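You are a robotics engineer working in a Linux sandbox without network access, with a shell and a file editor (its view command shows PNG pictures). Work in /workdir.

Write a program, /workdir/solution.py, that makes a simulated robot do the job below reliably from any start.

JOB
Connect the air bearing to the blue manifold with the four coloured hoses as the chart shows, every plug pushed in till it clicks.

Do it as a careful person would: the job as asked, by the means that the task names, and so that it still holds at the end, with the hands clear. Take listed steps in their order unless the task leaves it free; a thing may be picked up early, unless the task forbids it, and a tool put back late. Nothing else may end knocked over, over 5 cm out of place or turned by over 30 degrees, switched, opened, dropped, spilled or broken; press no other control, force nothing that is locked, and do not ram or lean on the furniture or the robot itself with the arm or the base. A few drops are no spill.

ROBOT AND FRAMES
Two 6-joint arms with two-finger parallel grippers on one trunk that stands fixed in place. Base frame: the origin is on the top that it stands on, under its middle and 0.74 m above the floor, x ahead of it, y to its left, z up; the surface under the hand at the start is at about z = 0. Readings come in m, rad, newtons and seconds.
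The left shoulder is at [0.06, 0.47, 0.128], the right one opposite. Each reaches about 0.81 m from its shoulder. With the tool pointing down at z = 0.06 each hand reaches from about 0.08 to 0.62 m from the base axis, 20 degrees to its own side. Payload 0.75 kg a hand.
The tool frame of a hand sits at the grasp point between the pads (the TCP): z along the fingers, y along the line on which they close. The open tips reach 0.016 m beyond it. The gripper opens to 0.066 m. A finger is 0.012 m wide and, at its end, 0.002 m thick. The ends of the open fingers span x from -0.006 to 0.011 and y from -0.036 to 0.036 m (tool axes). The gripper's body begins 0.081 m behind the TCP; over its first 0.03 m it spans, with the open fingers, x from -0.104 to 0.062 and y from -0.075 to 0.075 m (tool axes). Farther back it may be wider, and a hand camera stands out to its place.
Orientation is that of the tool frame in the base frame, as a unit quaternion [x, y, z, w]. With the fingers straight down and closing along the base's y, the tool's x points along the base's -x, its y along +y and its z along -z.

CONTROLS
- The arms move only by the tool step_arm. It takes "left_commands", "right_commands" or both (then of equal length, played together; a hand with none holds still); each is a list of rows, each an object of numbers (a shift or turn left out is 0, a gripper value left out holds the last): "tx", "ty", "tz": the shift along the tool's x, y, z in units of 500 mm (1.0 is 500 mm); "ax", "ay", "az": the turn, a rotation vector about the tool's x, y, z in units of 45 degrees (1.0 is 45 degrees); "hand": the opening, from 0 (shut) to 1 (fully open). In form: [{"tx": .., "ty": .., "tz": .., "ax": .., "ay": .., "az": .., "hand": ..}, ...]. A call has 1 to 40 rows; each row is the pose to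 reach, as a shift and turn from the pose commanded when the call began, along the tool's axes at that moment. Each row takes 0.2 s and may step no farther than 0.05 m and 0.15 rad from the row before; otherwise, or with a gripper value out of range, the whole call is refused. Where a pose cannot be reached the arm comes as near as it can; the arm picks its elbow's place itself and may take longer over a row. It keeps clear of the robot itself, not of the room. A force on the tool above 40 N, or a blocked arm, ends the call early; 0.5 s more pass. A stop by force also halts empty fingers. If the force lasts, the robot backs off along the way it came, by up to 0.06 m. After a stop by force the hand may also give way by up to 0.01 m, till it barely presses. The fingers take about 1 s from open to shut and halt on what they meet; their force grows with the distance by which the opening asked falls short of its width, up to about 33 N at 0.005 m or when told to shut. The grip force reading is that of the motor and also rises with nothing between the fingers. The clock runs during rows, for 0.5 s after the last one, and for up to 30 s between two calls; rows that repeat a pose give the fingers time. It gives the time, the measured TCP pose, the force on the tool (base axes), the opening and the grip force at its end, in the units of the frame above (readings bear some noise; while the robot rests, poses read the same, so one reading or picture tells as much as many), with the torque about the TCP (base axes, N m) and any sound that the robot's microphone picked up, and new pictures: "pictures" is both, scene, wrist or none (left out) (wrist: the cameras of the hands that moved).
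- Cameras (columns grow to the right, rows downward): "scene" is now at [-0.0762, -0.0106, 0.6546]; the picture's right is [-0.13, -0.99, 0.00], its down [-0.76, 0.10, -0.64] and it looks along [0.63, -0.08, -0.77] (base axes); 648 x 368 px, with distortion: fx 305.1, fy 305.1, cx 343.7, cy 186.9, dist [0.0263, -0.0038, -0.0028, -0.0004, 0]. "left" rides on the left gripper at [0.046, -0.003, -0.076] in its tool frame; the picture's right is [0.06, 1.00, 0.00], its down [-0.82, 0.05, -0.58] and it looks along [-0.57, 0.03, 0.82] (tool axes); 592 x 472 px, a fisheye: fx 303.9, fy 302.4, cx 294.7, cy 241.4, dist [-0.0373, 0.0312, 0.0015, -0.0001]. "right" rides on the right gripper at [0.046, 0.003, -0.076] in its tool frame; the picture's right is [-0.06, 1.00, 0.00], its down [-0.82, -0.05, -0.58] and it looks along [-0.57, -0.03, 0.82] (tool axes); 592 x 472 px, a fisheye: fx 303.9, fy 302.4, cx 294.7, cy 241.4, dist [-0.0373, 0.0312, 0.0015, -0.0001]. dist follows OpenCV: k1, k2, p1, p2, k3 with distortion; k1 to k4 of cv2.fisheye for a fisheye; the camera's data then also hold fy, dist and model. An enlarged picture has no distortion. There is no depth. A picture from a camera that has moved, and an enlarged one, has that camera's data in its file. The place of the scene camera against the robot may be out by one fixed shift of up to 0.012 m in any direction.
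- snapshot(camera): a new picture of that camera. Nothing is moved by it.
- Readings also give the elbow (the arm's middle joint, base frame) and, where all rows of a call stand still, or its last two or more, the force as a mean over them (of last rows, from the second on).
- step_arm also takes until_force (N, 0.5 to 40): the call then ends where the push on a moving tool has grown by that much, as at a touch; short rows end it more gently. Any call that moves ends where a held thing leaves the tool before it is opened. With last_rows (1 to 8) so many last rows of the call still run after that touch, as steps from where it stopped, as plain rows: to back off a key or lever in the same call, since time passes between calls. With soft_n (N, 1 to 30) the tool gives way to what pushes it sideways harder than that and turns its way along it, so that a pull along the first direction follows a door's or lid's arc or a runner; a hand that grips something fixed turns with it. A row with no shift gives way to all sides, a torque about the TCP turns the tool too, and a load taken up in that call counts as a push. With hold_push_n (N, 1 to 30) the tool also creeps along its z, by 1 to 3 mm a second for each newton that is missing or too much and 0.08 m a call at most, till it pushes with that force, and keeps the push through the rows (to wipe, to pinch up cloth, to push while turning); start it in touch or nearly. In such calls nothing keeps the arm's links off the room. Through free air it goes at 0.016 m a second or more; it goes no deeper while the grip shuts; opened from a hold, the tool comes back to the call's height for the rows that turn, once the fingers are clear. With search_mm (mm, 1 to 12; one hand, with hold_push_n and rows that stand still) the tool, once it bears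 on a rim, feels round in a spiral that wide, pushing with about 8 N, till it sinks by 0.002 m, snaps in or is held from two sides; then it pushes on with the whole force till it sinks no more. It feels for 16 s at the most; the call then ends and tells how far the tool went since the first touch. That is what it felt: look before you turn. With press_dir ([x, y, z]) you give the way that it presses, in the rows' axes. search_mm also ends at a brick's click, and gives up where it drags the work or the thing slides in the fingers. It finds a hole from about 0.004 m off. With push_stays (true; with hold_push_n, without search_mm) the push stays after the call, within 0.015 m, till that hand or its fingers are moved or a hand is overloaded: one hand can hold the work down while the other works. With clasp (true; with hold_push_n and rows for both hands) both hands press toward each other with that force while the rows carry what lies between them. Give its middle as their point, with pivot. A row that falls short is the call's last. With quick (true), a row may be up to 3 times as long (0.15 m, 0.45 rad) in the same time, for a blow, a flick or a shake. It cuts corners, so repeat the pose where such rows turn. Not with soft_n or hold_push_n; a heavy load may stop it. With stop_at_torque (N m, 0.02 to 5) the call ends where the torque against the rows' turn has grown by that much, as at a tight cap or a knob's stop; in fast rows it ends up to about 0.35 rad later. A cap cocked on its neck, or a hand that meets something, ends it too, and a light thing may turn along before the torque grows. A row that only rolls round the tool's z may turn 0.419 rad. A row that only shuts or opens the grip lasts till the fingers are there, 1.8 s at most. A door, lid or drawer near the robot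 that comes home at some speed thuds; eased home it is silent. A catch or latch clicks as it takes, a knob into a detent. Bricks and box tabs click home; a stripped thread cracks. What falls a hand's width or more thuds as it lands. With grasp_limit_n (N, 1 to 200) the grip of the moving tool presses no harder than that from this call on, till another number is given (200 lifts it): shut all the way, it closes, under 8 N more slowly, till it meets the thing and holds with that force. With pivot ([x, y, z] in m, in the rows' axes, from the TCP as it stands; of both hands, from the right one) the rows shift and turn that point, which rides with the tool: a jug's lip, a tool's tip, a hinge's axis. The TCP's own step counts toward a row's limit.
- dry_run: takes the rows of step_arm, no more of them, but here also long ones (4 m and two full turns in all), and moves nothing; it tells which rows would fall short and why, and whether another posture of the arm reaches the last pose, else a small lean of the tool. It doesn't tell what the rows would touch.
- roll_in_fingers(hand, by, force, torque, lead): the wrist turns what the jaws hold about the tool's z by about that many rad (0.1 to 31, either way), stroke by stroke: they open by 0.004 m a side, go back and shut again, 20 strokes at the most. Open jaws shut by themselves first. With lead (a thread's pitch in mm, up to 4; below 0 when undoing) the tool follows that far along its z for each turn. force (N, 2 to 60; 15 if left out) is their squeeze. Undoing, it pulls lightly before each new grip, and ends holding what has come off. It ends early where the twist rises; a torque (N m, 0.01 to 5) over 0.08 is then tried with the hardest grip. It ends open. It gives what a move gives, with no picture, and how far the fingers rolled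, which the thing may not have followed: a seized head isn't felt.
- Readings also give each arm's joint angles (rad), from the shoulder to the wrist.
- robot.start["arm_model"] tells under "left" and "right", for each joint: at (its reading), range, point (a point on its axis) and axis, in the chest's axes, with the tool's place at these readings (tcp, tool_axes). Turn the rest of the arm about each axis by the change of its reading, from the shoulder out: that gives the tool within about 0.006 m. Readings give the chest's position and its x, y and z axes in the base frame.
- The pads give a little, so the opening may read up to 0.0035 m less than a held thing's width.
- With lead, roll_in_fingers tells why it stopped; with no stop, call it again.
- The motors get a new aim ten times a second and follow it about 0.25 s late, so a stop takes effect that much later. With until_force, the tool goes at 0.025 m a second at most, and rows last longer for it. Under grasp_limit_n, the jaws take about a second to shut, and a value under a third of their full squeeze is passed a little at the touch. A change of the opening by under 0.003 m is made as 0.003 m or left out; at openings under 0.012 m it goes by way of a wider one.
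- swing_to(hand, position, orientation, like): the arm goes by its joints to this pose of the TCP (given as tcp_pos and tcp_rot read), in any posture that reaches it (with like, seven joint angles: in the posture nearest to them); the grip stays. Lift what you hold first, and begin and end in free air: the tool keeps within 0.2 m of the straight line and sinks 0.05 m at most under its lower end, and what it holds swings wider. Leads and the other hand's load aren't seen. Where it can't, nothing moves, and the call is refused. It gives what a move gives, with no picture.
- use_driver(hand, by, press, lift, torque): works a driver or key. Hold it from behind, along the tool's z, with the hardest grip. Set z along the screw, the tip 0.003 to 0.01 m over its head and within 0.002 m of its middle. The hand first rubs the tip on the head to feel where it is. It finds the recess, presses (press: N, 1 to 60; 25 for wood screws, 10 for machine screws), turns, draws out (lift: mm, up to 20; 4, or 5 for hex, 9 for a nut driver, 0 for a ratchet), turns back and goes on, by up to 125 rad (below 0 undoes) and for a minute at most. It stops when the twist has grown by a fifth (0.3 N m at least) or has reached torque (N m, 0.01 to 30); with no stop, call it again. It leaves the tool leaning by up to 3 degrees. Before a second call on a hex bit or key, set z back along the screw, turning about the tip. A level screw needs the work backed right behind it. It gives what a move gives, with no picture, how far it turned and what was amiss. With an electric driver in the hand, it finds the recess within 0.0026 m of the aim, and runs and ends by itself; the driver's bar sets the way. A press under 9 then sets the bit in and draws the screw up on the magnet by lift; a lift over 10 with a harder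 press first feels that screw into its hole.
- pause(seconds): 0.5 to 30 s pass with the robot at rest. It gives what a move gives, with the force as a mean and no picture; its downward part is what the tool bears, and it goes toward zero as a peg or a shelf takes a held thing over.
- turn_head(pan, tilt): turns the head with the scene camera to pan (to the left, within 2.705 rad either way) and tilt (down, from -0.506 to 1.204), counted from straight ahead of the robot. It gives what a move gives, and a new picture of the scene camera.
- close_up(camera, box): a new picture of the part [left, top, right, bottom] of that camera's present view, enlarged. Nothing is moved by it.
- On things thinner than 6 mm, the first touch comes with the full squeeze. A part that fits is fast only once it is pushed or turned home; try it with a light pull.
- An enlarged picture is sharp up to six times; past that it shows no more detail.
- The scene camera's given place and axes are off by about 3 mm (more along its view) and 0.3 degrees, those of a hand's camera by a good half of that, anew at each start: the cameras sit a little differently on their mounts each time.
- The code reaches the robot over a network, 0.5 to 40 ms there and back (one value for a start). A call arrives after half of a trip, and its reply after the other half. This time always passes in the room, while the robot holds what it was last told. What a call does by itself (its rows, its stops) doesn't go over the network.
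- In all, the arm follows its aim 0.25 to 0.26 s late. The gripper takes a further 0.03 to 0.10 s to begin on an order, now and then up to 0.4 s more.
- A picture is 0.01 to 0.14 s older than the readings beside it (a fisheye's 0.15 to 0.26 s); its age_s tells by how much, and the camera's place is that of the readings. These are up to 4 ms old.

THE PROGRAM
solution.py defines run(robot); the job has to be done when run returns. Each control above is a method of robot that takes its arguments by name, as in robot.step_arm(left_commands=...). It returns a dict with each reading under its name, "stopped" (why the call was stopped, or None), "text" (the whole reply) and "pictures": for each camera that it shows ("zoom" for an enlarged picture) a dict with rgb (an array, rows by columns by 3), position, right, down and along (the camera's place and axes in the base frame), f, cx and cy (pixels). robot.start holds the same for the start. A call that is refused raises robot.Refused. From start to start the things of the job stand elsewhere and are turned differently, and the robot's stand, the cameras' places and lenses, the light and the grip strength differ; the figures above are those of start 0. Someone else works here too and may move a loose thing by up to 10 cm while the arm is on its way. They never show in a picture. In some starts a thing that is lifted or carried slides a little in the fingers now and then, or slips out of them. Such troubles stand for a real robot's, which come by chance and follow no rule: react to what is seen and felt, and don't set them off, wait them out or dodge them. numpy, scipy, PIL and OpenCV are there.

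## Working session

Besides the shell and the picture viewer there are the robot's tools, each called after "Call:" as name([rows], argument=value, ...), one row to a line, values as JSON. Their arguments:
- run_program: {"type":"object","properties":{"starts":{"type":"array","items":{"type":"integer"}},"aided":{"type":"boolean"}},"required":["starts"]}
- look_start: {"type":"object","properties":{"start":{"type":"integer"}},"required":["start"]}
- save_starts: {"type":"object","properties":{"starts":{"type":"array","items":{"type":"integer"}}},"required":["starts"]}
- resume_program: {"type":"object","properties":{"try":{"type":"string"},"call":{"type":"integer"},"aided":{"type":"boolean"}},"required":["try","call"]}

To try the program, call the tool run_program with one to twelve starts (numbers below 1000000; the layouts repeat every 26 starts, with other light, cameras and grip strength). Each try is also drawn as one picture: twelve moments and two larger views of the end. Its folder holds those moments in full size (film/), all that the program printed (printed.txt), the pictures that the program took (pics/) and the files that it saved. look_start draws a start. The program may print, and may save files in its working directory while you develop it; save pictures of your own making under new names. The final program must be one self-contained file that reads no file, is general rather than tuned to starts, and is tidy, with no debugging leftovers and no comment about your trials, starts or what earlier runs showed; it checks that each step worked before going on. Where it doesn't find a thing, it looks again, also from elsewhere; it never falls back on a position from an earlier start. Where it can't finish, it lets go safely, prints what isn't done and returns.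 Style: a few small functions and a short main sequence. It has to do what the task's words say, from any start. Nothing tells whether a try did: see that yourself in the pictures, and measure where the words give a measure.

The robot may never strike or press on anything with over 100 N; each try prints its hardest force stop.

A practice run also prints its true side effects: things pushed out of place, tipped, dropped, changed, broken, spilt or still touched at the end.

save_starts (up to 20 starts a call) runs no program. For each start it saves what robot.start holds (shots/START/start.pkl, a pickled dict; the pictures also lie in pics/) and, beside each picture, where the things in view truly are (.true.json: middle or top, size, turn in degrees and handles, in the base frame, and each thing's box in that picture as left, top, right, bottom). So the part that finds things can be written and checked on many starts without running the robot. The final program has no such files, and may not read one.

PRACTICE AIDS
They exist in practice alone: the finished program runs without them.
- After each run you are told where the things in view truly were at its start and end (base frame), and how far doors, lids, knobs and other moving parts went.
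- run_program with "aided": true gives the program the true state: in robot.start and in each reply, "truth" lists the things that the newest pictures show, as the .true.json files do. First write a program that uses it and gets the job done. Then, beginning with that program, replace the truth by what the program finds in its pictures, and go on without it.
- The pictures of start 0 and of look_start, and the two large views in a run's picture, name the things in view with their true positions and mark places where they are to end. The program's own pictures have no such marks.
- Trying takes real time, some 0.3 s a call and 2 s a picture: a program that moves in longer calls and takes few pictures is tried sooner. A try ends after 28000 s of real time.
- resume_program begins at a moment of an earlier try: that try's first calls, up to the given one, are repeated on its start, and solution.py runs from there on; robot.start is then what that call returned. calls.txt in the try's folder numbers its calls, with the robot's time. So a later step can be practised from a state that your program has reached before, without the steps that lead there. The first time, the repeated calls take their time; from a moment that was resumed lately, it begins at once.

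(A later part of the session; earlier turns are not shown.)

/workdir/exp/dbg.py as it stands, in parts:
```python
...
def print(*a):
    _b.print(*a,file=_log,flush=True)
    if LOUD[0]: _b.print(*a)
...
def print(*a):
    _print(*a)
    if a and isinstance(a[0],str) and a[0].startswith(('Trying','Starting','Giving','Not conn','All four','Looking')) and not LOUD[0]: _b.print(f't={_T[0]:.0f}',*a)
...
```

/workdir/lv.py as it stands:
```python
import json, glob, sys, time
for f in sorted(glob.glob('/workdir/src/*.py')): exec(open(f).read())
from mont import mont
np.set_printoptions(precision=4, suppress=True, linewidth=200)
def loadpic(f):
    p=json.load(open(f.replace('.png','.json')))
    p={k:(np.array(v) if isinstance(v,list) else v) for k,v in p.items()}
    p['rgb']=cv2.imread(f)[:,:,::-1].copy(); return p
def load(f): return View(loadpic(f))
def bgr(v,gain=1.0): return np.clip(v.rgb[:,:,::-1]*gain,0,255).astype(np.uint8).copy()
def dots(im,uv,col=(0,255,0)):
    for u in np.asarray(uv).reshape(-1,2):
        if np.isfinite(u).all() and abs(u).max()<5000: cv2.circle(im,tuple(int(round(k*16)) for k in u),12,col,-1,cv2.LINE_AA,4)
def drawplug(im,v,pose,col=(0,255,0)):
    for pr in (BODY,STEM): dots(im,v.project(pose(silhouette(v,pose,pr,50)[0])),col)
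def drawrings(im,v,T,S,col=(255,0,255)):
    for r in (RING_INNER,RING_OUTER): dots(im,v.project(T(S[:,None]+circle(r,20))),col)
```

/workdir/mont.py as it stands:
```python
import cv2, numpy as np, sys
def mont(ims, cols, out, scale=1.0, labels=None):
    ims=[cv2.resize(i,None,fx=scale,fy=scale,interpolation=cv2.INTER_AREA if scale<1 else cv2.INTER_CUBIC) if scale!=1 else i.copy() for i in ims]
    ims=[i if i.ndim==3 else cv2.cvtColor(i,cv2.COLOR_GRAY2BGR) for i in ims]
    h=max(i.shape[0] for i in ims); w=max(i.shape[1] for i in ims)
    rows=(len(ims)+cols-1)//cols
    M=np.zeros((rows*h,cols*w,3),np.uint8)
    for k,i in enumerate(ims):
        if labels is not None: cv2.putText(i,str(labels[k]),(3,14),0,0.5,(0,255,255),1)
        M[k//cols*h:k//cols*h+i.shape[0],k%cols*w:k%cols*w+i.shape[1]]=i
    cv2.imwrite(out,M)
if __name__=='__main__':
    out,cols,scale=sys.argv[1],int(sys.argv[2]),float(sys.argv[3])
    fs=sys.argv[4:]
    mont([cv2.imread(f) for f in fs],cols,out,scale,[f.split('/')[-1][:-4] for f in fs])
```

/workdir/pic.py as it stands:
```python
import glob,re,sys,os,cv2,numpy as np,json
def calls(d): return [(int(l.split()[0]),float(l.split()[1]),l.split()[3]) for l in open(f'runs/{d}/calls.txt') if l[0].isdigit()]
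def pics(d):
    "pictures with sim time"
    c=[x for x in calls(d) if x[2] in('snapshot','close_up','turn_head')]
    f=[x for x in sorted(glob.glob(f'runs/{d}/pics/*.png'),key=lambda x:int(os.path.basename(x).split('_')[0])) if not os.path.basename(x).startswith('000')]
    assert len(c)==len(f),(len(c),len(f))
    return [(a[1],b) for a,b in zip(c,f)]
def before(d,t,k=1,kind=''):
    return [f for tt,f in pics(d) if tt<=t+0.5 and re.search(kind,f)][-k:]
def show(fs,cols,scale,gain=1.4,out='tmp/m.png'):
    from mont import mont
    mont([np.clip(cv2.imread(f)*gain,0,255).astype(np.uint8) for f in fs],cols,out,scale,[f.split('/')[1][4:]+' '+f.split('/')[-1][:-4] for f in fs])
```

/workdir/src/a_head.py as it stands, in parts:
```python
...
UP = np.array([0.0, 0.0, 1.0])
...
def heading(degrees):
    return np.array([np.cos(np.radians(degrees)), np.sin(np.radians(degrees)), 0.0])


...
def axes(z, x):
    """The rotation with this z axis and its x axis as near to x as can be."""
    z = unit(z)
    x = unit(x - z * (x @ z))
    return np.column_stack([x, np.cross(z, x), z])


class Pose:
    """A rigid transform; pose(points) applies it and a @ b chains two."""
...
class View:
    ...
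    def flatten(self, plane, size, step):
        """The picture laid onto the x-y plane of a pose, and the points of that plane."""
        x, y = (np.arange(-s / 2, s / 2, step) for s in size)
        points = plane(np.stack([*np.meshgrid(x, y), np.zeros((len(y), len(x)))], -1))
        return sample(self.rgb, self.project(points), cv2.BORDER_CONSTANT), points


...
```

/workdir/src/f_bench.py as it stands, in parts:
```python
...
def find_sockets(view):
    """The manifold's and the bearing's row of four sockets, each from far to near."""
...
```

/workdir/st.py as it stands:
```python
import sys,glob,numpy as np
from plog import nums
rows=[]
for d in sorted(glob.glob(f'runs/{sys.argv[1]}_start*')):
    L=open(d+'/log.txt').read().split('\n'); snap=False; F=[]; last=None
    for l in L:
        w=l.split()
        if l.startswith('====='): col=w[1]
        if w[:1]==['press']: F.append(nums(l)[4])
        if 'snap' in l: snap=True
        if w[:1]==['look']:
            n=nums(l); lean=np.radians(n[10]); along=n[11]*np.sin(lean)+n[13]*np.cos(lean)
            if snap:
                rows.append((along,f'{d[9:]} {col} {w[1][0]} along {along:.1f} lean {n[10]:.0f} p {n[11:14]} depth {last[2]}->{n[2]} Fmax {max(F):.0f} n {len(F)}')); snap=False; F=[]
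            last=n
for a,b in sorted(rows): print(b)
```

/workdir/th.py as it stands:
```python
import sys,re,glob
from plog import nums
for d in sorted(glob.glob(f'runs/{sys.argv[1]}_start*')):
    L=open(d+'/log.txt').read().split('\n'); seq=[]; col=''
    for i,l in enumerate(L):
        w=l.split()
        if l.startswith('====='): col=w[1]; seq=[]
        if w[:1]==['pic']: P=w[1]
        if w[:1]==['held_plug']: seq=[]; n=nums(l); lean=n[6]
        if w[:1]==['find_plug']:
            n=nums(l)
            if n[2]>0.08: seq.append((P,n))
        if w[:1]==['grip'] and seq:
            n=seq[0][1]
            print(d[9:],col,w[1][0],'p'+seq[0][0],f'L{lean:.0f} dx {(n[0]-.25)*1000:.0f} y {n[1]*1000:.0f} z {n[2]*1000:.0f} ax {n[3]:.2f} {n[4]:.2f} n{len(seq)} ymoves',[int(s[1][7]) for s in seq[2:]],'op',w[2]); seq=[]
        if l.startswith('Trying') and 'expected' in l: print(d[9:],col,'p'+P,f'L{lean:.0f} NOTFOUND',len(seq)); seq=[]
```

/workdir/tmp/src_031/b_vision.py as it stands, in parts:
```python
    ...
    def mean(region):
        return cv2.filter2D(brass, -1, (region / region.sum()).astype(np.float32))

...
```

View /workdir/runs/032_start17/film.png

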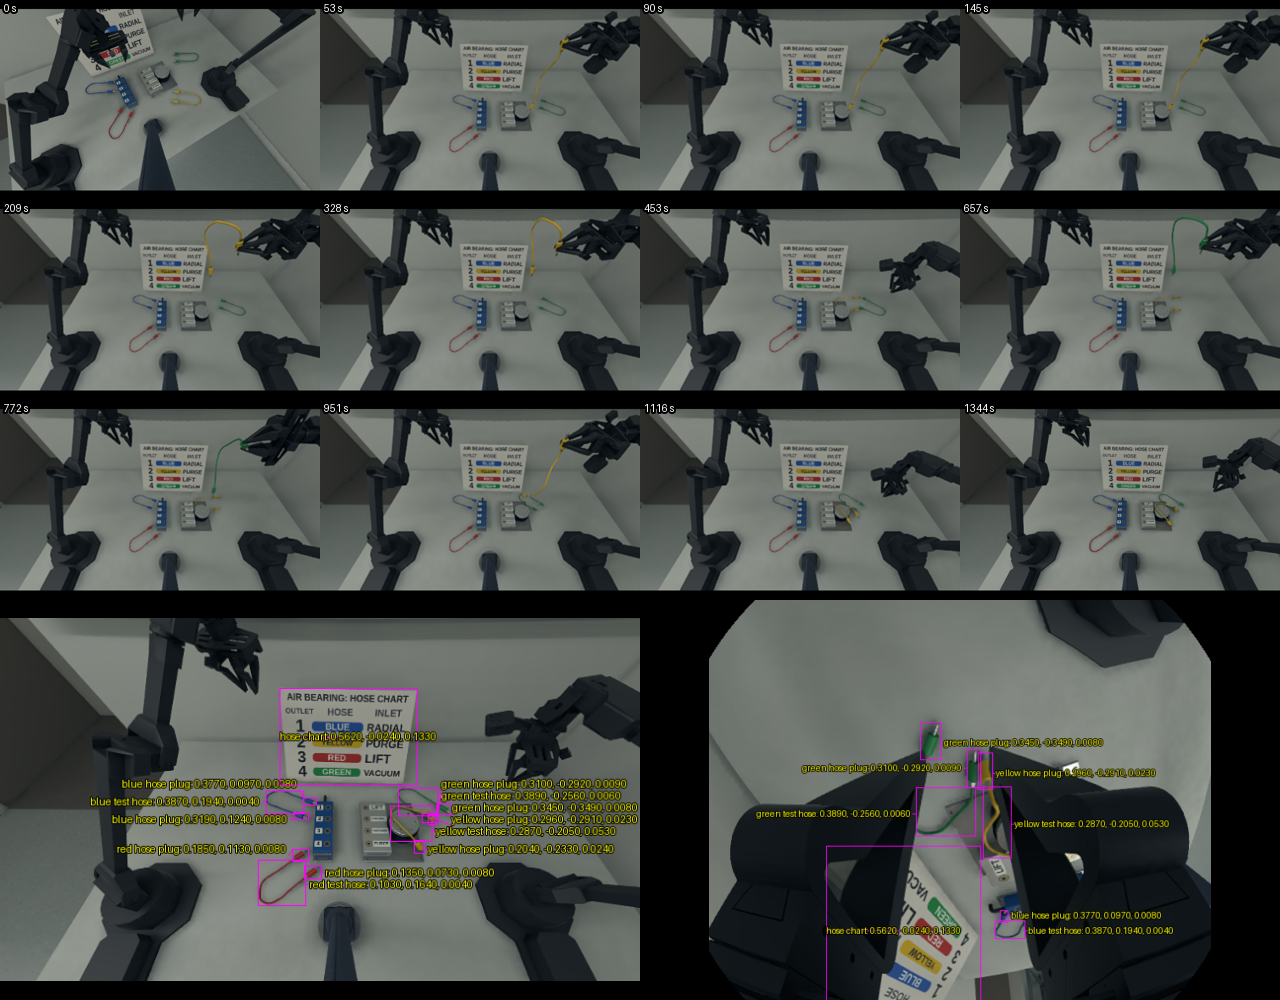

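```bash
cd /workdir && python3 - <<'EOF'
from pic import *
A=pics('032_start12'); B=pics('032_start34'); C=pics('032_start9')
for n,X in (('12',A),('34',B),('9',C)):
    print(n,[(i,t) for i,(t,f) in enumerate(X) if (n=='12' and 345<t<370) or (n=='34' and 423<t<451) or (n=='9' and 345<t<356)])
fs=[before('032_start12',t)[0] for t in (346.7,350.5,360)]+[before('032_start34',t,1,'zoom')[0] for t in (424,435)]+[before('032_start34',435,1,'right')[0]]
show(fs,3,0.75)
EOF
grep -E "^t=(34[6-9]|35[0-5])" -A2 runs/032_start12/log.txt | grep -E "^t=|look" | cut -c1-170; awk '$2>349 && $2<356' runs/032_start12/calls.txt | head -20
```

```text
12 [(198, 346.7), (199, 346.8), (200, 348.1), (201, 349.3), (202, 350.5), (203, 351.6), (204, 352.6), (205, 353.7), (206, 354.7), (207, 355.7), (208, 356.8), (209, 357.8), (210, 358.8), (211, 359.9), (212, 361.0), (213, 362.0), (214, 363.1), (215, 366.2), (216, 367.4), (217, 368.7), (218, 369.7)]
34 [(242, 423.9), (243, 424.0), (244, 425.2), (245, 426.5), (246, 427.7), (247, 428.9), (248, 429.0), (249, 430.7), (250, 432.0), (251, 433.2), (252, 434.2), (253, 434.3), (254, 435.8), (255, 435.9), (256, 437.4), (257, 437.5), (258, 439.0), (259, 440.3), (260, 440.4), (261, 441.9), (262, 441.9), (263, 443.5), (264, 443.6), (265, 445.1), (266, 448.1)]
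9 [(186, 345.6), (187, 346.7), (188, 347.7), (189, 348.8), (190, 349.8), (191, 351.3), (192, 352.5), (193, 353.6), (194, 354.6), (195, 355.6)]
t=346.7 l [0.332 0.035 0.056] err [ -3.1   4.3 -19.5] 2.0° F [-1.5, -0.8, 0.9] op 0.0144 q [ 0.92  0.55 -1.44]
t=348.1 r [ 0.28  -0.078  0.07 ] err [0.2 2.1 4. ] 0.5° F [1.6, 3.4, 16.3] op 0.0138 q [ 1.78  0.73 -2.43]
t=349.3 r [ 0.28  -0.078  0.069] err [0.4 1.8 3.3] 0.4° F [1.3, 3.3, 16.7] op 0.0138 q [ 1.8   0.75 -2.45]
t=350.5 r [ 0.28  -0.078  0.069] err [-0.3  1.7  3.9] 0.8° F [-1.8, 4.4, 27.0] op 0.0138 q [ 1.83  0.76 -2.48]
t=351.6 r [ 0.28  -0.078  0.071] err [-0.6  0.5  2.4] 0.2° F [-3.4, 2.6, 30.5] op 0.0138 q [ 1.84  0.78 -2.49]
t=352.6 r [ 0.28  -0.078  0.073] err [-0.2 -0.2  2.1] 0.6° F [-4.6, 1.1, 34.1] op 0.0138 q [ 1.86  0.81 -2.51]
t=353.7 r [ 0.28  -0.078  0.074] err [-0.1 -0.5  0.3] 0.6° F [-6.2, 0.2, 29.3] op 0.0139 q [ 1.86  0.81 -2.51]
t=354.7 r [ 0.28  -0.079  0.074] err [ 0.2  0.1 -0. ] 0.2° F [-7.8, -0.1, 30.7] op 0.0139 q [ 1.86  0.81 -2.5 ]
t=355.7 r [ 0.28  -0.079  0.074] err [ 0.5 -0.   0.6] 0.3° F [-6.0, -0.8, 34.6] op 0.0139 q [ 1.86  0.82 -2.5 ]
432 349.3 s step_arm
433 349.3 s close_up
434 350.5 s step_arm
435 350.5 s close_up
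436 351.6 s step_arm
437 351.6 s close_up
438 352.6 s step_arm
439 352.6 s close_up
440 353.7 s step_arm
441 353.7 s close_up
442 354.7 s step_arm
443 354.7 s close_up
444 355.7 s step_arm
445 355.7 s close_up
```

View /workdir/tmp/m.png

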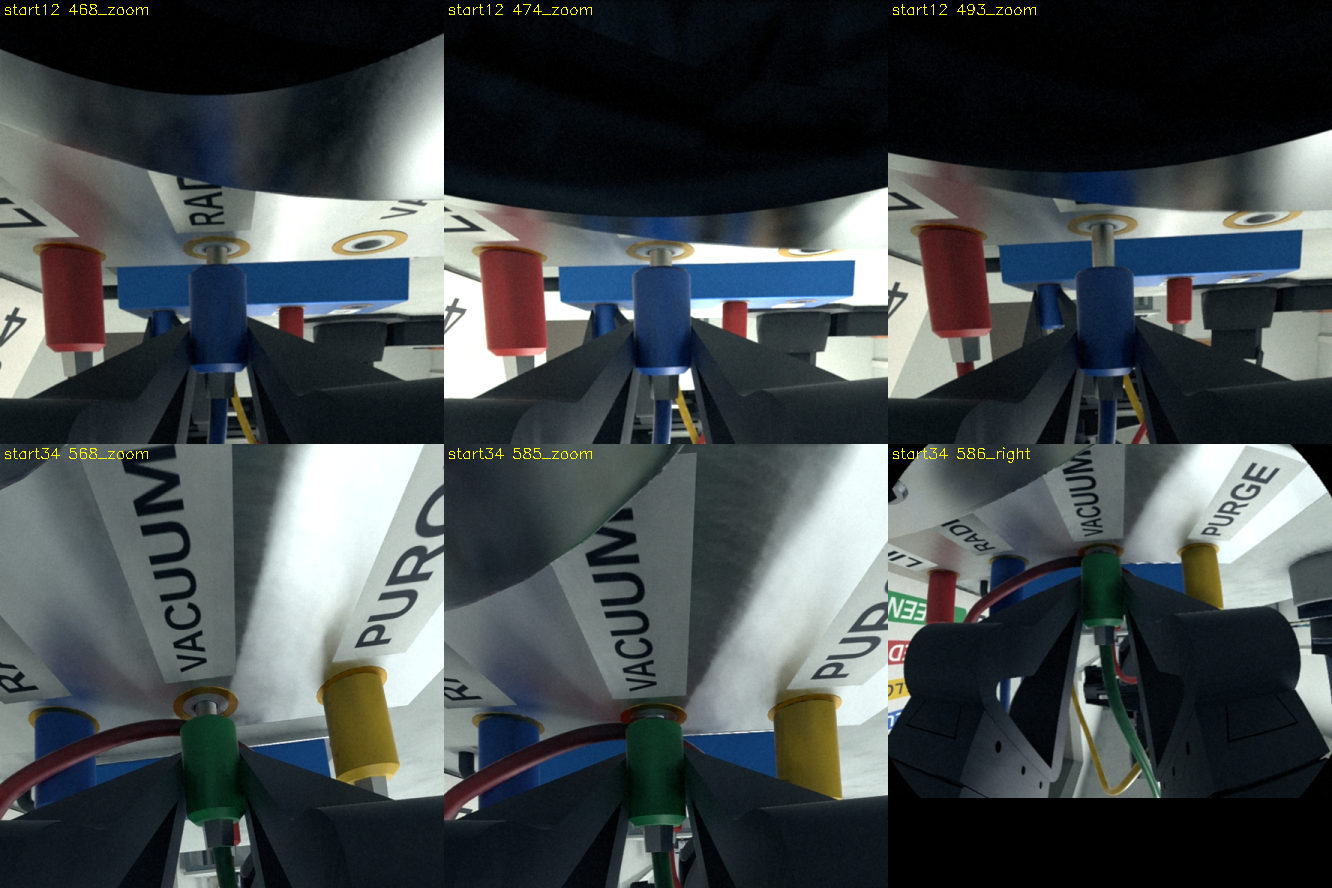

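```bash
cd /workdir && python3 plog.py 032_start34 red | cut -c1-330 | head -5; python3 th.py 032 | grep -E "start34|start44"; python3 - <<'EOF'
from pic import *
B=pics('032_start34')
print([(i,t,f.split('_')[-1][:-4]) for i,(t,f) in enumerate(B[:28])])
idx=[3,5,10,17]
import re
zs=[f for t,f in B if 'zoom' in f]
L=open('runs/032_start34/log.txt').read().split('\n')
sc=[int(l.split()[1]) for l in L if l.startswith('pic') and 'scene' in l]; print(sc)
show([B[i][1] for i in idx]+[B[sc[4]][1],B[sc[8]][1]],3,0.75)
EOF
```

```text
===== red t=1.9
 held: l[L86 a-2 r0 z12 NO] l[L90 a-1 r1 z10 NO] r[L51 a9 r1 z6] r[L51 a9 r1 z6] l[L48 a8 r-1 z6] r[L51 a9 r1 z6] LOCl[-13,0,-1] LOCr[-11,-5,-7]
 l t=66.8 E(1,-1,-4): (-2,0,13|-0,-0|5,7) (1,-1,8|0,-1|6,4) (1,1,4|0,1|6,5) (2,1,1|0,1|6,5) (-1,-1,1|0,1|6,6) (-0,-2,1|1,1|5,4) (0,-2,1|1,1|5,4) (-0,-0,-1|0,1|6,5) (-0,0,-0|1,2|6,4) (0,-0,-1|1,3|5,4) (0,-2,-2|1,0|6,5) (0,-1,-3|1,-2|6,6) F2 (0,-1,-3|1,-2|6,4) F5 (0,-1,-4|0,-2|6,4) F6 (0,-1,-5|0,-1|6,4) F5 (-0,-1,-8|-0,-0|5,5)
 r t=83.8 E(-2,0,3): (-2,-3,13|0,-0|7,8) (-0,-0,6|-0,-1|7,7) (1,3,6|0,1|7,6) (3,1,5|0,0|7,6) (0,-1,2|-0,-0|7,7) (-0,-0,-1|0,-0|7,6) (0,0,-3|0,0|7,6) F6 (-0,0,-4|0,0|7,5) F10 (0,0,-5|0,0|6,5) F10 (0,1,-6|0,1|7,5) F7 (0,0,-9|0,2|7,6)
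start34 red r p10 L86 dx -71 y 33 z 249 ax -0.23 0.26 n4 ymoves [0, -1] op 0.0144
start34 red l p17 L51 dx -36 y -35 z 199 ax 0.10 -0.32 n6 ymoves [0, 1, 0, 0] op 0.0146
start34 yellow l p76 L88 dx -68 y -9 z 259 ax 0.09 -0.20 n4 ymoves [1, 1] op 0.0146
start34 yellow r p83 L48 dx 5 y 21 z 217 ax 0.06 0.26 n4 ymoves [-3, 0] op 0.0144
start34 blue r p132 L86 dx -56 y -2 z 231 ax 0.02 0.19 n4 ymoves [-1, 0] op 0.0144
start34 blue l p139 L47 dx -1 y -25 z 219 ax 0.07 -0.28 n4 ymoves [1, 0] op 0.0146
start34 green l p197 L89 dx 29 y -21 z 262 ax -0.07 -0.19 n4 ymoves [1, 1] op 0.0146
start34 green r p204 L49 dx -41 y 26 z 201 ax -0.06 0.20 n4 ymoves [-3, -1] op 0.0148
start44 red r p14 L85 dx -41 y 25 z 283 ax -0.05 0.32 n4 ymoves [-1, 0] op 0.0145
start44 red l p21 L48 dx -12 y -22 z 209 ax 0.09 -0.26 n6 ymoves [0, 2, 2, 0] op 0.0121
start44 yellow l p81 L94 dx -55 y -3 z 241 ax 0.05 -0.24 n4 ymoves [2, 1] op 0.0145
start44 yellow r p88 L48 dx 27 y 15 z 228 ax -0.01 0.37 n5 ymoves [-2, -1, 0] op 0.0147
start44 blue r p141 L88 dx 54 y 23 z 274 ax -0.17 0.23 n4 ymoves [-1, -1] op 0.0145
start44 blue l p148 L46 dx -46 y -27 z 213 ax -0.00 -0.20 n4 ymoves [-1, 1] op 0.0134
start44 green l p209 L95 dx -58 y -7 z 236 ax 0.05 -0.20 n4 ymoves [1, 0] op 0.0141
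start44 green r p216 L49 dx 32 y 27 z 227 ax -0.08 0.27 n4 ymoves [-3, -2] op 0.0147
[(0, 3.1, 'scene'), (1, 3.2, 'zoom'), (2, 3.5, 'zoom'), (3, 3.6, 'zoom'), (4, 4.4, 'zoom'), (5, 9.8, 'left'), (6, 11.2, 'left'), (7, 12.3, 'left'), (8, 13.4, 'left'), (9, 28.1, 'zoom'), (10, 34.0, 'right'), (11, 35.7, 'right'), (12, 37.0, 'right'), (13, 38.0, 'right'), (14, 39.5, 'zoom'), (15, 39.7, 'zoom'), (16, 46.2, 'zoom'), (17, 50.3, 'left'), (18, 52.2, 'left'), (19, 53.4, 'left'), (20, 54.4, 'left'), (21, 55.4, 'left'), (22, 56.5, 'left'), (23, 58.1, 'zoom'), (24, 58.3, 'zoom'), (25, 63.7, 'left'), (26, 64.2, 'right'), (27, 66.8, 'zoom')]
[1, 2, 3, 4, 68, 69, 124, 125, 191, 192]
```

View /workdir/tmp/m.png

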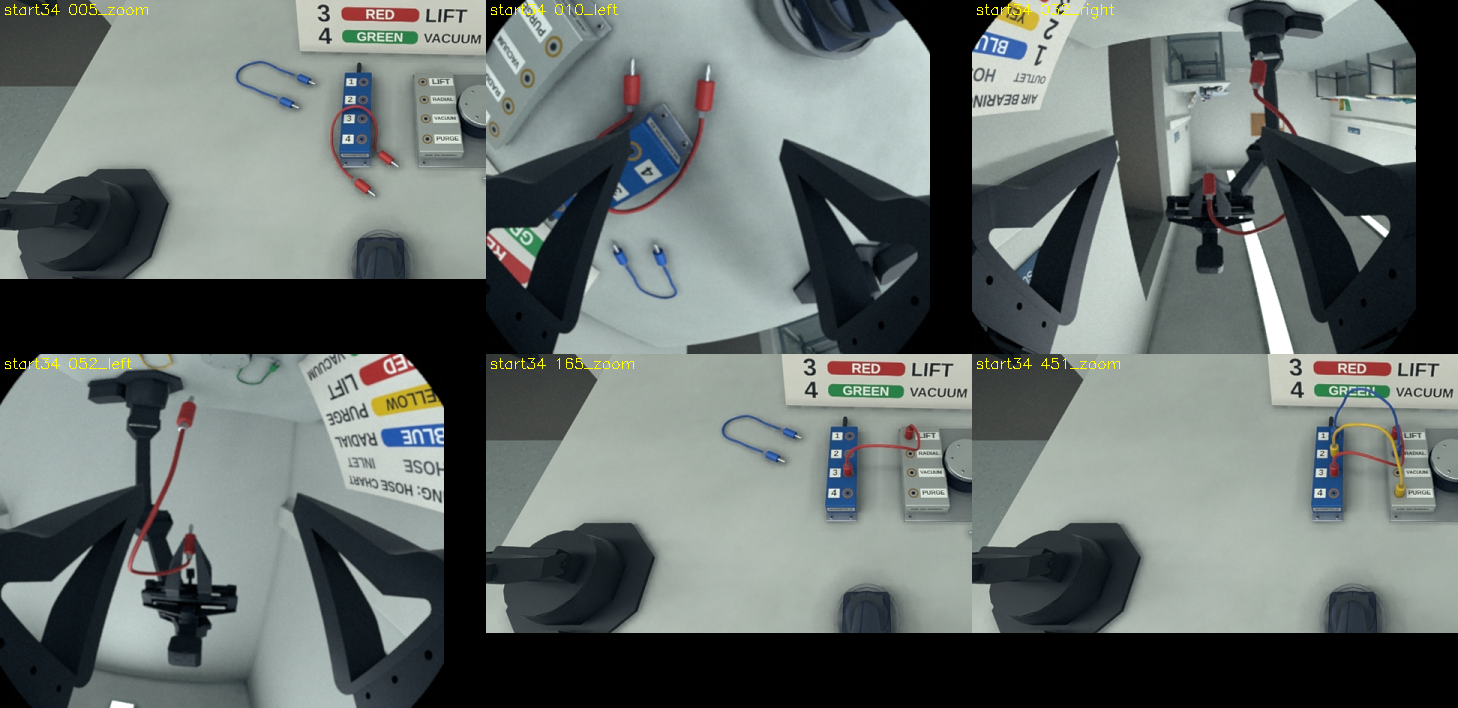

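```bash
cd /workdir && cat > t26.py <<'EOF'
from lv import *
from pic import *
ims=[]
for d in ('032_start12','032_start34','032_start11'):
    P=pics(d); v=load(P[1][1]); S=find_sockets(v); c=S[1].mean(0)
    for z in (0.065,):
        flat,pts=v.flatten(Pose([c[0],c[1]-0.08,z],axes(-UP,heading(-90))),(0.22,0.22),0.0005)
        im=np.clip(flat[:,:,::-1]*1.3,0,255).astype(np.uint8).copy()
        for k in range(0,440,20): im[k,::4]=(0,255,0); im[::4,k]=(0,255,0)
        im[220,:]=(0,0,255); im[:,60]=(0,0,255)
        ims.append(im); print(d,c)
mont(ims,3,'tmp/m.png',1.05,['']*3)
EOF
python3 t26.py; python3 st.py 032 | grep -E "(blue|green) r" | sort -k7 -n | cut -c1-110
```

```text
032_start12 [ 0.2689 -0.0806  0.0365]
032_start34 [ 0.2749 -0.0816  0.0365]
032_start11 [ 0.3718 -0.1898  0.0365]
start11 green r along 7.9 lean 44 p [5.7, -1.8, 5.5] depth -11.5->-15.7 Fmax 16 n 5
start9 blue r along 7.4 lean 45 p [5.9, -1.2, 4.5] depth -14.6->-19.5 Fmax 27 n 10
start23 blue r along 9.1 lean 46 p [5.2, -0.1, 7.7] depth -11.4->-16.1 Fmax 17 n 5
start34 blue r along 9.1 lean 46 p [6.9, -2.3, 5.9] depth -11.7->-16.1 Fmax 23 n 6
start23 green r along 10.1 lean 48 p [7.8, -0.1, 6.5] depth -11.8->-15.9 Fmax 20 n 6
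start9 green r along 7.0 lean 48 p [3.8, -1.1, 6.3] depth -12.1->-16.1 Fmax 18 n 6
start10 blue r along 8.0 lean 49 p [5.9, -0.3, 5.4] depth -12.1->-16.1 Fmax 17 n 7
start10 green r along 7.6 lean 49 p [5.2, -0.3, 5.6] depth -11.9->-16.6 Fmax 19 n 8
start44 blue r along 8.5 lean 49 p [6.2, 0.2, 5.9] depth -12.1->-17.2 Fmax 26 n 10
start11 blue r along 7.6 lean 50 p [5.5, -1.8, 5.2] depth -11.2->-15.8 Fmax 14 n 4
start24 blue r along 8.9 lean 50 p [6.9, 0.5, 5.6] depth -11.6->-16.0 Fmax 27 n 7
start24 green r along 8.1 lean 50 p [5.0, 0.5, 6.7] depth -11.9->-16.0 Fmax 27 n 6
start5 blue r along 8.6 lean 51 p [7.6, 0.1, 4.3] depth -10.5->-16.0 Fmax 28 n 10
start12 green r along 8.4 lean 52 p [6.7, 0.1, 5.0] depth -12.0->-15.9 Fmax 20 n 5
start44 green r along 9.2 lean 54 p [6.8, 0.6, 6.3] depth -10.1->-15.9 Fmax 15 n 5
start5 green r along 9.1 lean 55 p [7.2, 0.0, 5.5] depth -11.6->-15.7 Fmax 16 n 5
```

View /workdir/tmp/m.png

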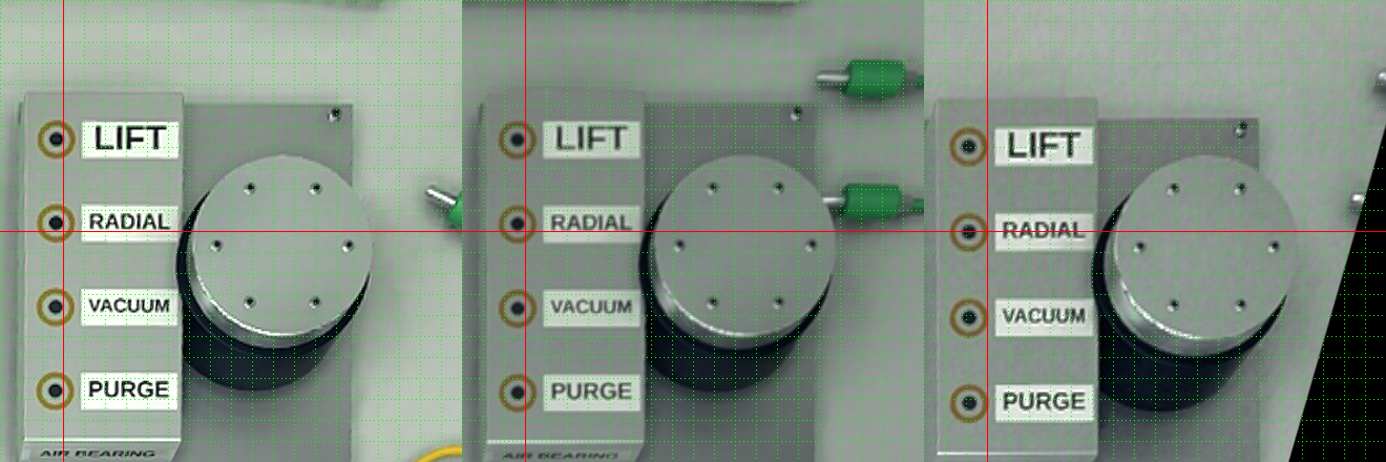

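```bash
cd /workdir && ls && wc -l src/*.py && cat src/a_head.py src/e_arms.py src/f_bench.py
```

```text
exp
kin.py
last.sh
lp.py
lv.py
mk.sh
mont.py
pic.py
pics
pl.sh
plog.py
push.sh
rp.py
runs
seqs.py
shots
solution.py
src
st.py
start0
survey
t1.py
t10.py
t11.py
t12.py
t13.py
t14.py
t15.py
t16.py
t17.py
t18.py
t19.py
t2.py
t20.py
t21.py
t22.py
t23.py
t24.py
t25.py
t26.py
t3.py
t4.py
t5.py
t6.py
t7.py
t8.py
t9.py
t9b.py
th.py
th2.py
tmp
  204 src/a_head.py
  104 src/b_vision.py
   60 src/c_spot.py
   50 src/d_chart.py
   96 src/e_arms.py
   80 src/f_bench.py
  164 src/g_handle.py
  162 src/h_insert.py
   23 src/i_main.py
  943 total
"""Connect the air bearing to the manifold with four hoses, as the chart shows."""
import cv2
import numpy as np
from scipy.optimize import least_squares, linear_sum_assignment
from scipy.spatial.transform import Rotation

UP = np.array([0.0, 0.0, 1.0])
SOCKET_Z, PITCH = 0.0365, 0.042
RING_INNER, RING_OUTER = 0.00673, 0.00942
# Plug outlines as (distance from the body's middle towards the tip, radius).
BODY = np.array([(-0.014, 0.006), (-0.012, 0.008), (0.013, 0.008), (0.014, 0.007)])
STEM = np.array([(0.014, 0.003), (0.0283, 0.003), (0.0298, 0.002)])
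TIP = STEM[-1, 0]
PATCH = (0.62, 0.66)  # the part of the table that one picture is searched for plugs in
COLOURS = ("red", "yellow", "blue", "green")
SIDES = {"left": 1, "right": -1}
SHOULDER = (0.06, 0.47, 0.128)
LEAN = 50  # degrees between the fingers and a plug that is held for pushing in
HOLD = 0.0065  # how far above the middle of its body such a plug is held


class Setback(Exception):
    """A step did not work; the message says what was seen or felt."""


# ---------------------------------------------------------------- geometry

def unit(v):
    return v / np.linalg.norm(v, axis=-1, keepdims=True)


def heading(degrees):
    return np.array([np.cos(np.radians(degrees)), np.sin(np.radians(degrees)), 0.0])


def azimuth(v):
    return np.degrees(np.arctan2(v[1], v[0]))


def wrap(degrees):
    return (degrees + 180) % 360 - 180


def angle(a, b):
    return np.degrees(np.arccos(np.clip(unit(a) @ unit(b), -1, 1)))


def turn(vector):
    return Rotation.from_rotvec(vector).as_matrix()


def turn_between(a, b):
    axis = np.cross(a, b)
    return turn(axis / (np.linalg.norm(axis) + 1e-12) * np.radians(angle(a, b)))


def axes(z, x):
    """The rotation with this z axis and its x axis as near to x as can be."""
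    z = unit(z)
    x = unit(x - z * (x @ z))
    return np.column_stack([x, np.cross(z, x), z])


class Pose:
    """A rigid transform; pose(points) applies it and a @ b chains two."""

    def __init__(self, p=(0, 0, 0), R=np.eye(3)):
        self.p, self.R = np.array(p, float), np.array(R, float)

    def __call__(self, points):
        return np.asarray(points) @ self.R.T + self.p

    def __matmul__(self, other):
        return Pose(self(other.p), self.R @ other.R)

    @property
    def z(self):
        return self.R[:, 2]

    def inverse(self):
        return Pose(-self.R.T @ self.p, self.R.T)

    def shifted(self, shift):
        return Pose(self.p + shift, self.R)

    def turned(self, R, pivot):
        return Pose(pivot + R @ (self.p - pivot), R @ self.R)


# ---------------------------------------------------------------- pictures

class View:
    """A picture with its camera."""

    def __init__(self, picture):
        self.rgb = picture["rgb"].astype(np.float32)
        self.pose = Pose(picture["position"], axes(np.array(picture["along"]), np.array(picture["right"])))
        self.f = np.array([picture["f"], picture.get("fy", picture["f"])])
        self.c = np.array([picture["cx"], picture["cy"]])
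        self.fisheye = picture.get("model") == "fisheye"
        self.dist = np.array(picture.get("dist", np.zeros(5)), float)

    def project(self, points):
        q = self.pose.inverse()(points)
        if self.fisheye:
            r = np.hypot(q[..., :1], q[..., 1:2]) + 1e-12
            t = np.minimum(np.arctan2(r, q[..., 2:]), 1.5)
            return q[..., :2] / r * t * np.polyval(np.r_[self.dist[::-1], 1], t * t) * self.f + self.c
        n = np.clip(q[..., :2] / np.maximum(q[..., 2:], 1e-6), -2.5, 2.5)
        k1, k2, p1, p2, _ = self.dist
        rr, tangential = (n * n).sum(-1, keepdims=True), np.array([p2, p1])
        n = n * (1 + k1 * rr + k2 * rr * rr + 2 * (n @ tangential)[..., None]) + rr * tangential
        return n * self.f + self.c

    def rays(self, pixels):
        K = np.array([[self.f[0], 0, self.c[0]], [0, self.f[1], self.c[1]], [0, 0, 1]])
        undistort = cv2.fisheye.undistortPoints if self.fisheye else cv2.undistortPoints
        n = undistort(np.array(pixels, float).reshape(-1, 1, 2), K, self.dist).reshape(-1, 2)
        return unit(np.c_[n, np.ones(len(n))] @ self.pose.R.T)

    def on_level(self, pixels, z):
        rays = self.rays(pixels)
        return self.pose.p + rays * (z - self.pose.p[2]) / rays[:, 2:]

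    def shows(self, pixels, margin=2):
        return ((pixels >= margin) & (pixels < np.array(self.rgb.shape[1::-1]) - margin - 1)).all(-1)

    def flatten(self, plane, size, step):
        """The picture laid onto the x-y plane of a pose, and the points of that plane."""
        x, y = (np.arange(-s / 2, s / 2, step) for s in size)
        points = plane(np.stack([*np.meshgrid(x, y), np.zeros((len(y), len(x)))], -1))
        return sample(self.rgb, self.project(points), cv2.BORDER_CONSTANT), points


def sample(image, pixels, border=cv2.BORDER_REPLICATE):
    return cv2.remap(image, pixels.astype(np.float32), None, cv2.INTER_LINEAR, borderMode=border)


def blur(image, sigma):
    return cv2.GaussianBlur(image, (0, 0), sigma)


def tint(rgb, colour):
    """How strongly each pixel leans to a hose colour; grey gives 0."""
    r, g, b = np.moveaxis(rgb, -1, 0)
    return {"red": r - np.maximum(g, b) - np.maximum(g - b, 0), "green": g - np.maximum(r, b),
            "blue": b - np.maximum(r, g), "yellow": np.minimum(r - b, 1.5 * (g - b))}[colour]


def find_edges(image, pixels, normals, reach):
    """Where an image falls off along each normal: the offsets and the edges' strengths."""
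    step = max(reach / 12, 0.5)
    t = np.arange(-reach - 2 * step, reach + 2.5 * step, step)
    along = normals[:, ::-1] * [1, -1]
    profile = sum(sample(image, (pixels + s * along)[:, None] + normals[:, None] * t[:, None]) for s in (-1.5, 0, 1.5))
    fall = (profile[:, :-2] - profile[:, 2:]) / 3
    fall = np.linalg.norm(fall, axis=2) if fall.ndim == 3 else fall
    t = t[1:-1]
    k = 1 + np.argmax((np.sqrt(np.maximum(fall, 0)) * np.exp(-0.5 * (t / reach) ** 2))[:, 1:-1], axis=1)
    before, peak, after = (fall[np.arange(len(k)), k + i] for i in (-1, 0, 1))
    within = np.clip(0.5 * (before - after) / np.minimum(before - 2 * peak + after, -1e-6), -0.5, 0.5)
    return t[k] + within * step, np.where(peak >= np.maximum(before, after), peak, 0)


def fit_outline(view, outline, guess, pivot, slack, reaches):
    """Move a model till its outline lies on the picture's edges.

    outline(pose) yields (edge image, model points, outward normals in the picture). The model turns
    about the pivot; slack is its likely error (m, rad); reaches are the edge search widths (m).
    Returns the pose and the share of the outline that the picture bears out.
    """
    centre = guess(pivot)
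    scale = view.f[0] / np.linalg.norm(centre - view.pose.p)
    x, sigma = np.zeros(6), np.repeat(slack, 3)

    def place(x):
        return guess.turned(turn(x[3:]), centre).shifted(x[:3])

    for reach in reaches:
        reach, found = max(reach * scale, 2.5), []
        for image, points, normals in outline(place(x)):
            pixels = view.project(place(x)(points))
            seen = view.shows(pixels)
            if seen.any():
                offsets, strength = find_edges(image, pixels[seen], normals[seen], reach)
                found.append((points[seen], normals[seen], pixels[seen] + normals[seen] * offsets[:, None],
                              np.clip(strength / 5 - 0.4, 0, 1)))
        if not found:
            return guess, 0.0
        points, normals, edges, trust = map(np.concatenate, zip(*found))
        width = max(reach / 4, 0.8)

        def misses(x):
            return ((view.project(place(x)(points)) - edges) * normals).sum(1) / width

        for _ in range(3):
            weight = 0.5 * np.sqrt(trust / (1 + misses(x) ** 2))
            x = least_squares(lambda x: np.r_[misses(x) * weight, x / sigma], x, method="lm", x_scale=sigma, max_nfev=15).x
    return place(x), float(np.mean(trust * (np.abs(misses(x)) < 2)))


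def circle(radius, count):
    t = np.arange(count) * 2 * np.pi / count
    return radius * np.c_[np.cos(t), np.sin(t), np.zeros(count)]


# ---------------------------------------------------------------- robot

def tool(azimuth, tilt=0):
    """The tool's orientation when it points down, tilted up towards an azimuth, with its camera behind."""
    return axes(heading(azimuth) * np.sin(np.radians(tilt)) - UP * np.cos(np.radians(tilt)), -heading(azimuth) - UP)


def mirrored(hand, x, y, z):
    return np.array([x, y * SIDES[hand], z])


def other(hand):
    return "right" if hand == "left" else "left"


def arm_azimuth(hand, position):
    return azimuth(position - mirrored(hand, *SHOULDER))


def wrist_yaw(hand, pose):
    """How far the tool is turned from the direction in which its arm points."""
    return wrap(azimuth(pose.R[:, 1]) - 90 - arm_azimuth(hand, pose.p))


class Rig:
    """The robot with its latest readings."""

    def __init__(self, robot):
        self.robot, self.state, self.clicks = robot, dict(robot.start), dict.fromkeys(SIDES, 0)

    def call(self, control, **arguments):
        reply = getattr(self.robot, control)(**arguments)
        self.state.update(reply)
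        for hand in SIDES:
            self.clicks[hand] += "snap" in reply["text"] and hand + "_commands" in arguments
        return reply

    def pose(self, hand):
        return Pose(self.state[hand + "_tcp_pos"], Rotation.from_quat(self.state[hand + "_tcp_rot"]).as_matrix())

    def force(self, hand):
        return np.array(self.state[hand + "_ft_force"])

    def holds(self, hand):
        return 0.003 < self.state[hand + "_opening"] < 0.018

    def holders(self):
        return [hand for hand in SIDES if self.holds(hand)]

    def look(self, camera, box=None):
        if box is None:
            return View(self.call("snapshot", camera=camera)["pictures"][camera])
        return View(self.call("close_up", camera=camera, box=[int(side) for side in box])["pictures"]["zoom"])

    def zoom(self, scene, middle, half):
        """An enlarged scene picture of the box with this middle and half size."""
        pixels = scene.project(middle + half * (2 * np.array(list(np.ndindex(2, 2, 2))) - 1))
        return self.look("scene", np.r_[np.maximum(pixels.min(0), 0), np.minimum(pixels.max(0), scene.rgb.shape[1::-1])])

    def move(self, goals, step=0.035, opening=None):
        """Take the hands straight to their goal poses, arriving together; the opening is for empty hands."""
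        ways, commands = {}, {}
        for hand, goal in goals.items():
            way = self.pose(hand).inverse() @ goal
            ways[hand] = np.r_[way.p, Rotation.from_matrix(way.R).as_rotvec()]
        count = max(max(np.linalg.norm(way[:3]) / step, np.linalg.norm(way[3:]) / 0.13) for way in ways.values())
        count = int(np.clip(np.ceil(count), 1, 39))
        for hand, way in ways.items():
            way = way / np.repeat([0.5, np.pi / 4], 3)
            rows = [dict(zip(("tx", "ty", "tz", "ax", "ay", "az"), (way * min(k / count, 1)).tolist()))
                    for k in range(1, count + 2)]
            if opening is not None and not self.holds(hand):
                rows[0]["hand"] = opening / 0.066
            commands[hand + "_commands"] = rows
        reply = self.call("step_arm", **commands)
        if reply["stopped"]:
            raise Setback(f"a move was stopped ({reply['stopped']})")
        return reply

    def swing(self, goals, **options):
        """A move whose turn about the vertical goes the way that the wrist allows."""
        middles = {}
        for hand, goal in goals.items():
            start = self.pose(hand)
            yaws = wrist_yaw(hand, start), wrist_yaw(hand, goal)
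            if abs(yaws[0] - yaws[1]) > 110:
                middle = np.maximum((start.p + goal.p) / 2, [-1, -1, 0.27])
                middles[hand] = Pose(middle, tool(arm_azimuth(hand, middle) + np.mean(yaws)))
        if middles:
            self.move(middles, **options)
        self.move(goals, **options)

    def grip(self, hand, opening):
        return self.call("step_arm", **{hand + "_commands": [{"hand": opening / 0.066}]})


# ---------------------------------------------------------------- the bench

def find_sockets(view):
    """The manifold's and the bearing's row of four sockets, each from far to near."""
    rings, rows = spot_rings(view, Pose([0.3, 0, SOCKET_Z]), (0.55, 0.6))[:14], []
    for far in rings:
        for near in rings:
            if abs(far[0] - near[0] - 3 * PITCH) < 0.012 and abs(far[1] - near[1]) < 0.04:
                gaps = np.linalg.norm(np.linspace(far, near, 4)[:, None] - rings, axis=2)
                if (gaps.min(1) < 0.004).sum() >= 3:
                    rows.append(np.linspace(far, near, 4))
    if len(rows) != 2:
        raise Setback("the two rows of sockets are not both in view")
    return np.array(sorted(rows, key=lambda row: -row[0, 1]))


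class Bench:
    """Where the sockets and the chart are, and which two sockets each hose is to join."""

    def __init__(self, rig, pan, tilt):
        self.scene = View(rig.call("turn_head", pan=pan, tilt=tilt)["pictures"]["scene"])
        blocks = rig.zoom(self.scene, np.array([0.3, -0.03, SOCKET_Z]), np.array([0.21, 0.23, 0]))
        sockets = find_sockets(blocks)
        chart = rig.zoom(self.scene, sockets[:, 0].mean(0) + [0.22, -0.03, 0.07], np.array([0.15, 0.35, 0.1]))
        bars = np.array([find_bar(chart, colour) for colour in COLOURS])
        self.plan = read_chart(chart, bars, blocks, sockets)
        self.chart = chart.on_level(bars[np.argmax(bars[:, 0, 1])], 0).mean(0)
        eye, scale = self.scene.pose.p * [1, 1, 0] + UP * SOCKET_Z, 3 * PITCH / np.linalg.norm(sockets[:, 0] - sockets[:, 3], axis=1).mean()
        self.sockets = eye + (sockets - eye) * scale
        self.errors = {hand: Pose() for hand in SIDES}  # how far each hand's camera sees the sockets off these places

    def socket(self, colour, hand):
        row = list(SIDES).index(hand)
        return self.sockets[row, self.plan[colour][row]]

    def room(self, points):
        """How far points lie from the blocks and the chart, seen from above."""
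        manifold, inlets = self.sockets.mean(1)[:, :2]
        boxes = [(manifold + [0.012, 0.013], [0.099, 0.03]), (inlets - [0, 0.024], [0.087, 0.039]),
                 (inlets - [0, 0.108], [0.04, 0.045]), (self.chart[:2] + [0.2, 0], [0.27, 0.21])]
        return np.min([np.linalg.norm(np.maximum(np.abs(points[..., :2] - middle) - half, 0), axis=-1) for middle, half in boxes], axis=0)


def survey(rig):
    for pan, tilt in ((0, 0.95), (0.15, 0.85), (-0.15, 1.05), (0, 0.75)):
        try:
            return Bench(rig, pan, tilt)
        except Setback as setback:
            print(f"Looking again: {setback}.")
    raise Setback("the sockets or the chart were not found")


def loose_plugs(view, bench, colours, plane):
    """The plugs of these hoses that lie on a patch of the table, as (free room round it, colour, pose)."""
    flat, points = view.flatten(plane, PATCH, 0.001)
    masks = {colour: hose_mask(flat, colour) & (bench.room(points) > 0.01) for colour in colours}
    for colour in colours:
        others = points[sum(masks.values()) > masks[colour]]
        for plug in spot_plugs(view, colour, plane, PATCH):
            if bench.room(plug.p) > 0.005:
                yield np.linalg.norm(others - plug.p, axis=1).min(initial=min(bench.room(plug.p), 0.05)), colour, plug


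def choose_plug(rig, bench, tries):
    """A lying plug of the hose that has been tried least; the hands' cameras look if the head's sees none."""
    planes = {hand: Pose([0.29, 0.27 * side - 0.03, 0.008]) for hand, side in SIDES.items()}
    found = [entry for plane in planes.values()
             for entry in loose_plugs(rig.zoom(bench.scene, plane.p, np.r_[PATCH, 0] / 2), bench, tries, plane)]
    if not found:
        rig.swing({hand: Pose(mirrored(hand, 0.25, 0.25, 0.3), tool(-30 * side, -15)) for hand, side in SIDES.items()})
        found = [entry for hand, plane in planes.items() for entry in loose_plugs(rig.look(hand), bench, tries, plane)]
        park(rig)
    if not found:
        raise Setback("no loose plug is in view")
    colour = min((colour for _, colour, _ in found), key=lambda colour: (tries[colour] // 2, COLOURS.index(colour)))
    plugs = [plug for _, its_colour, plug in sorted(found, key=lambda entry: -entry[0]) if its_colour == colour]
    tries[colour] += 1
    return colour, plugs[(tries[colour] - 1) % len(plugs)]
```

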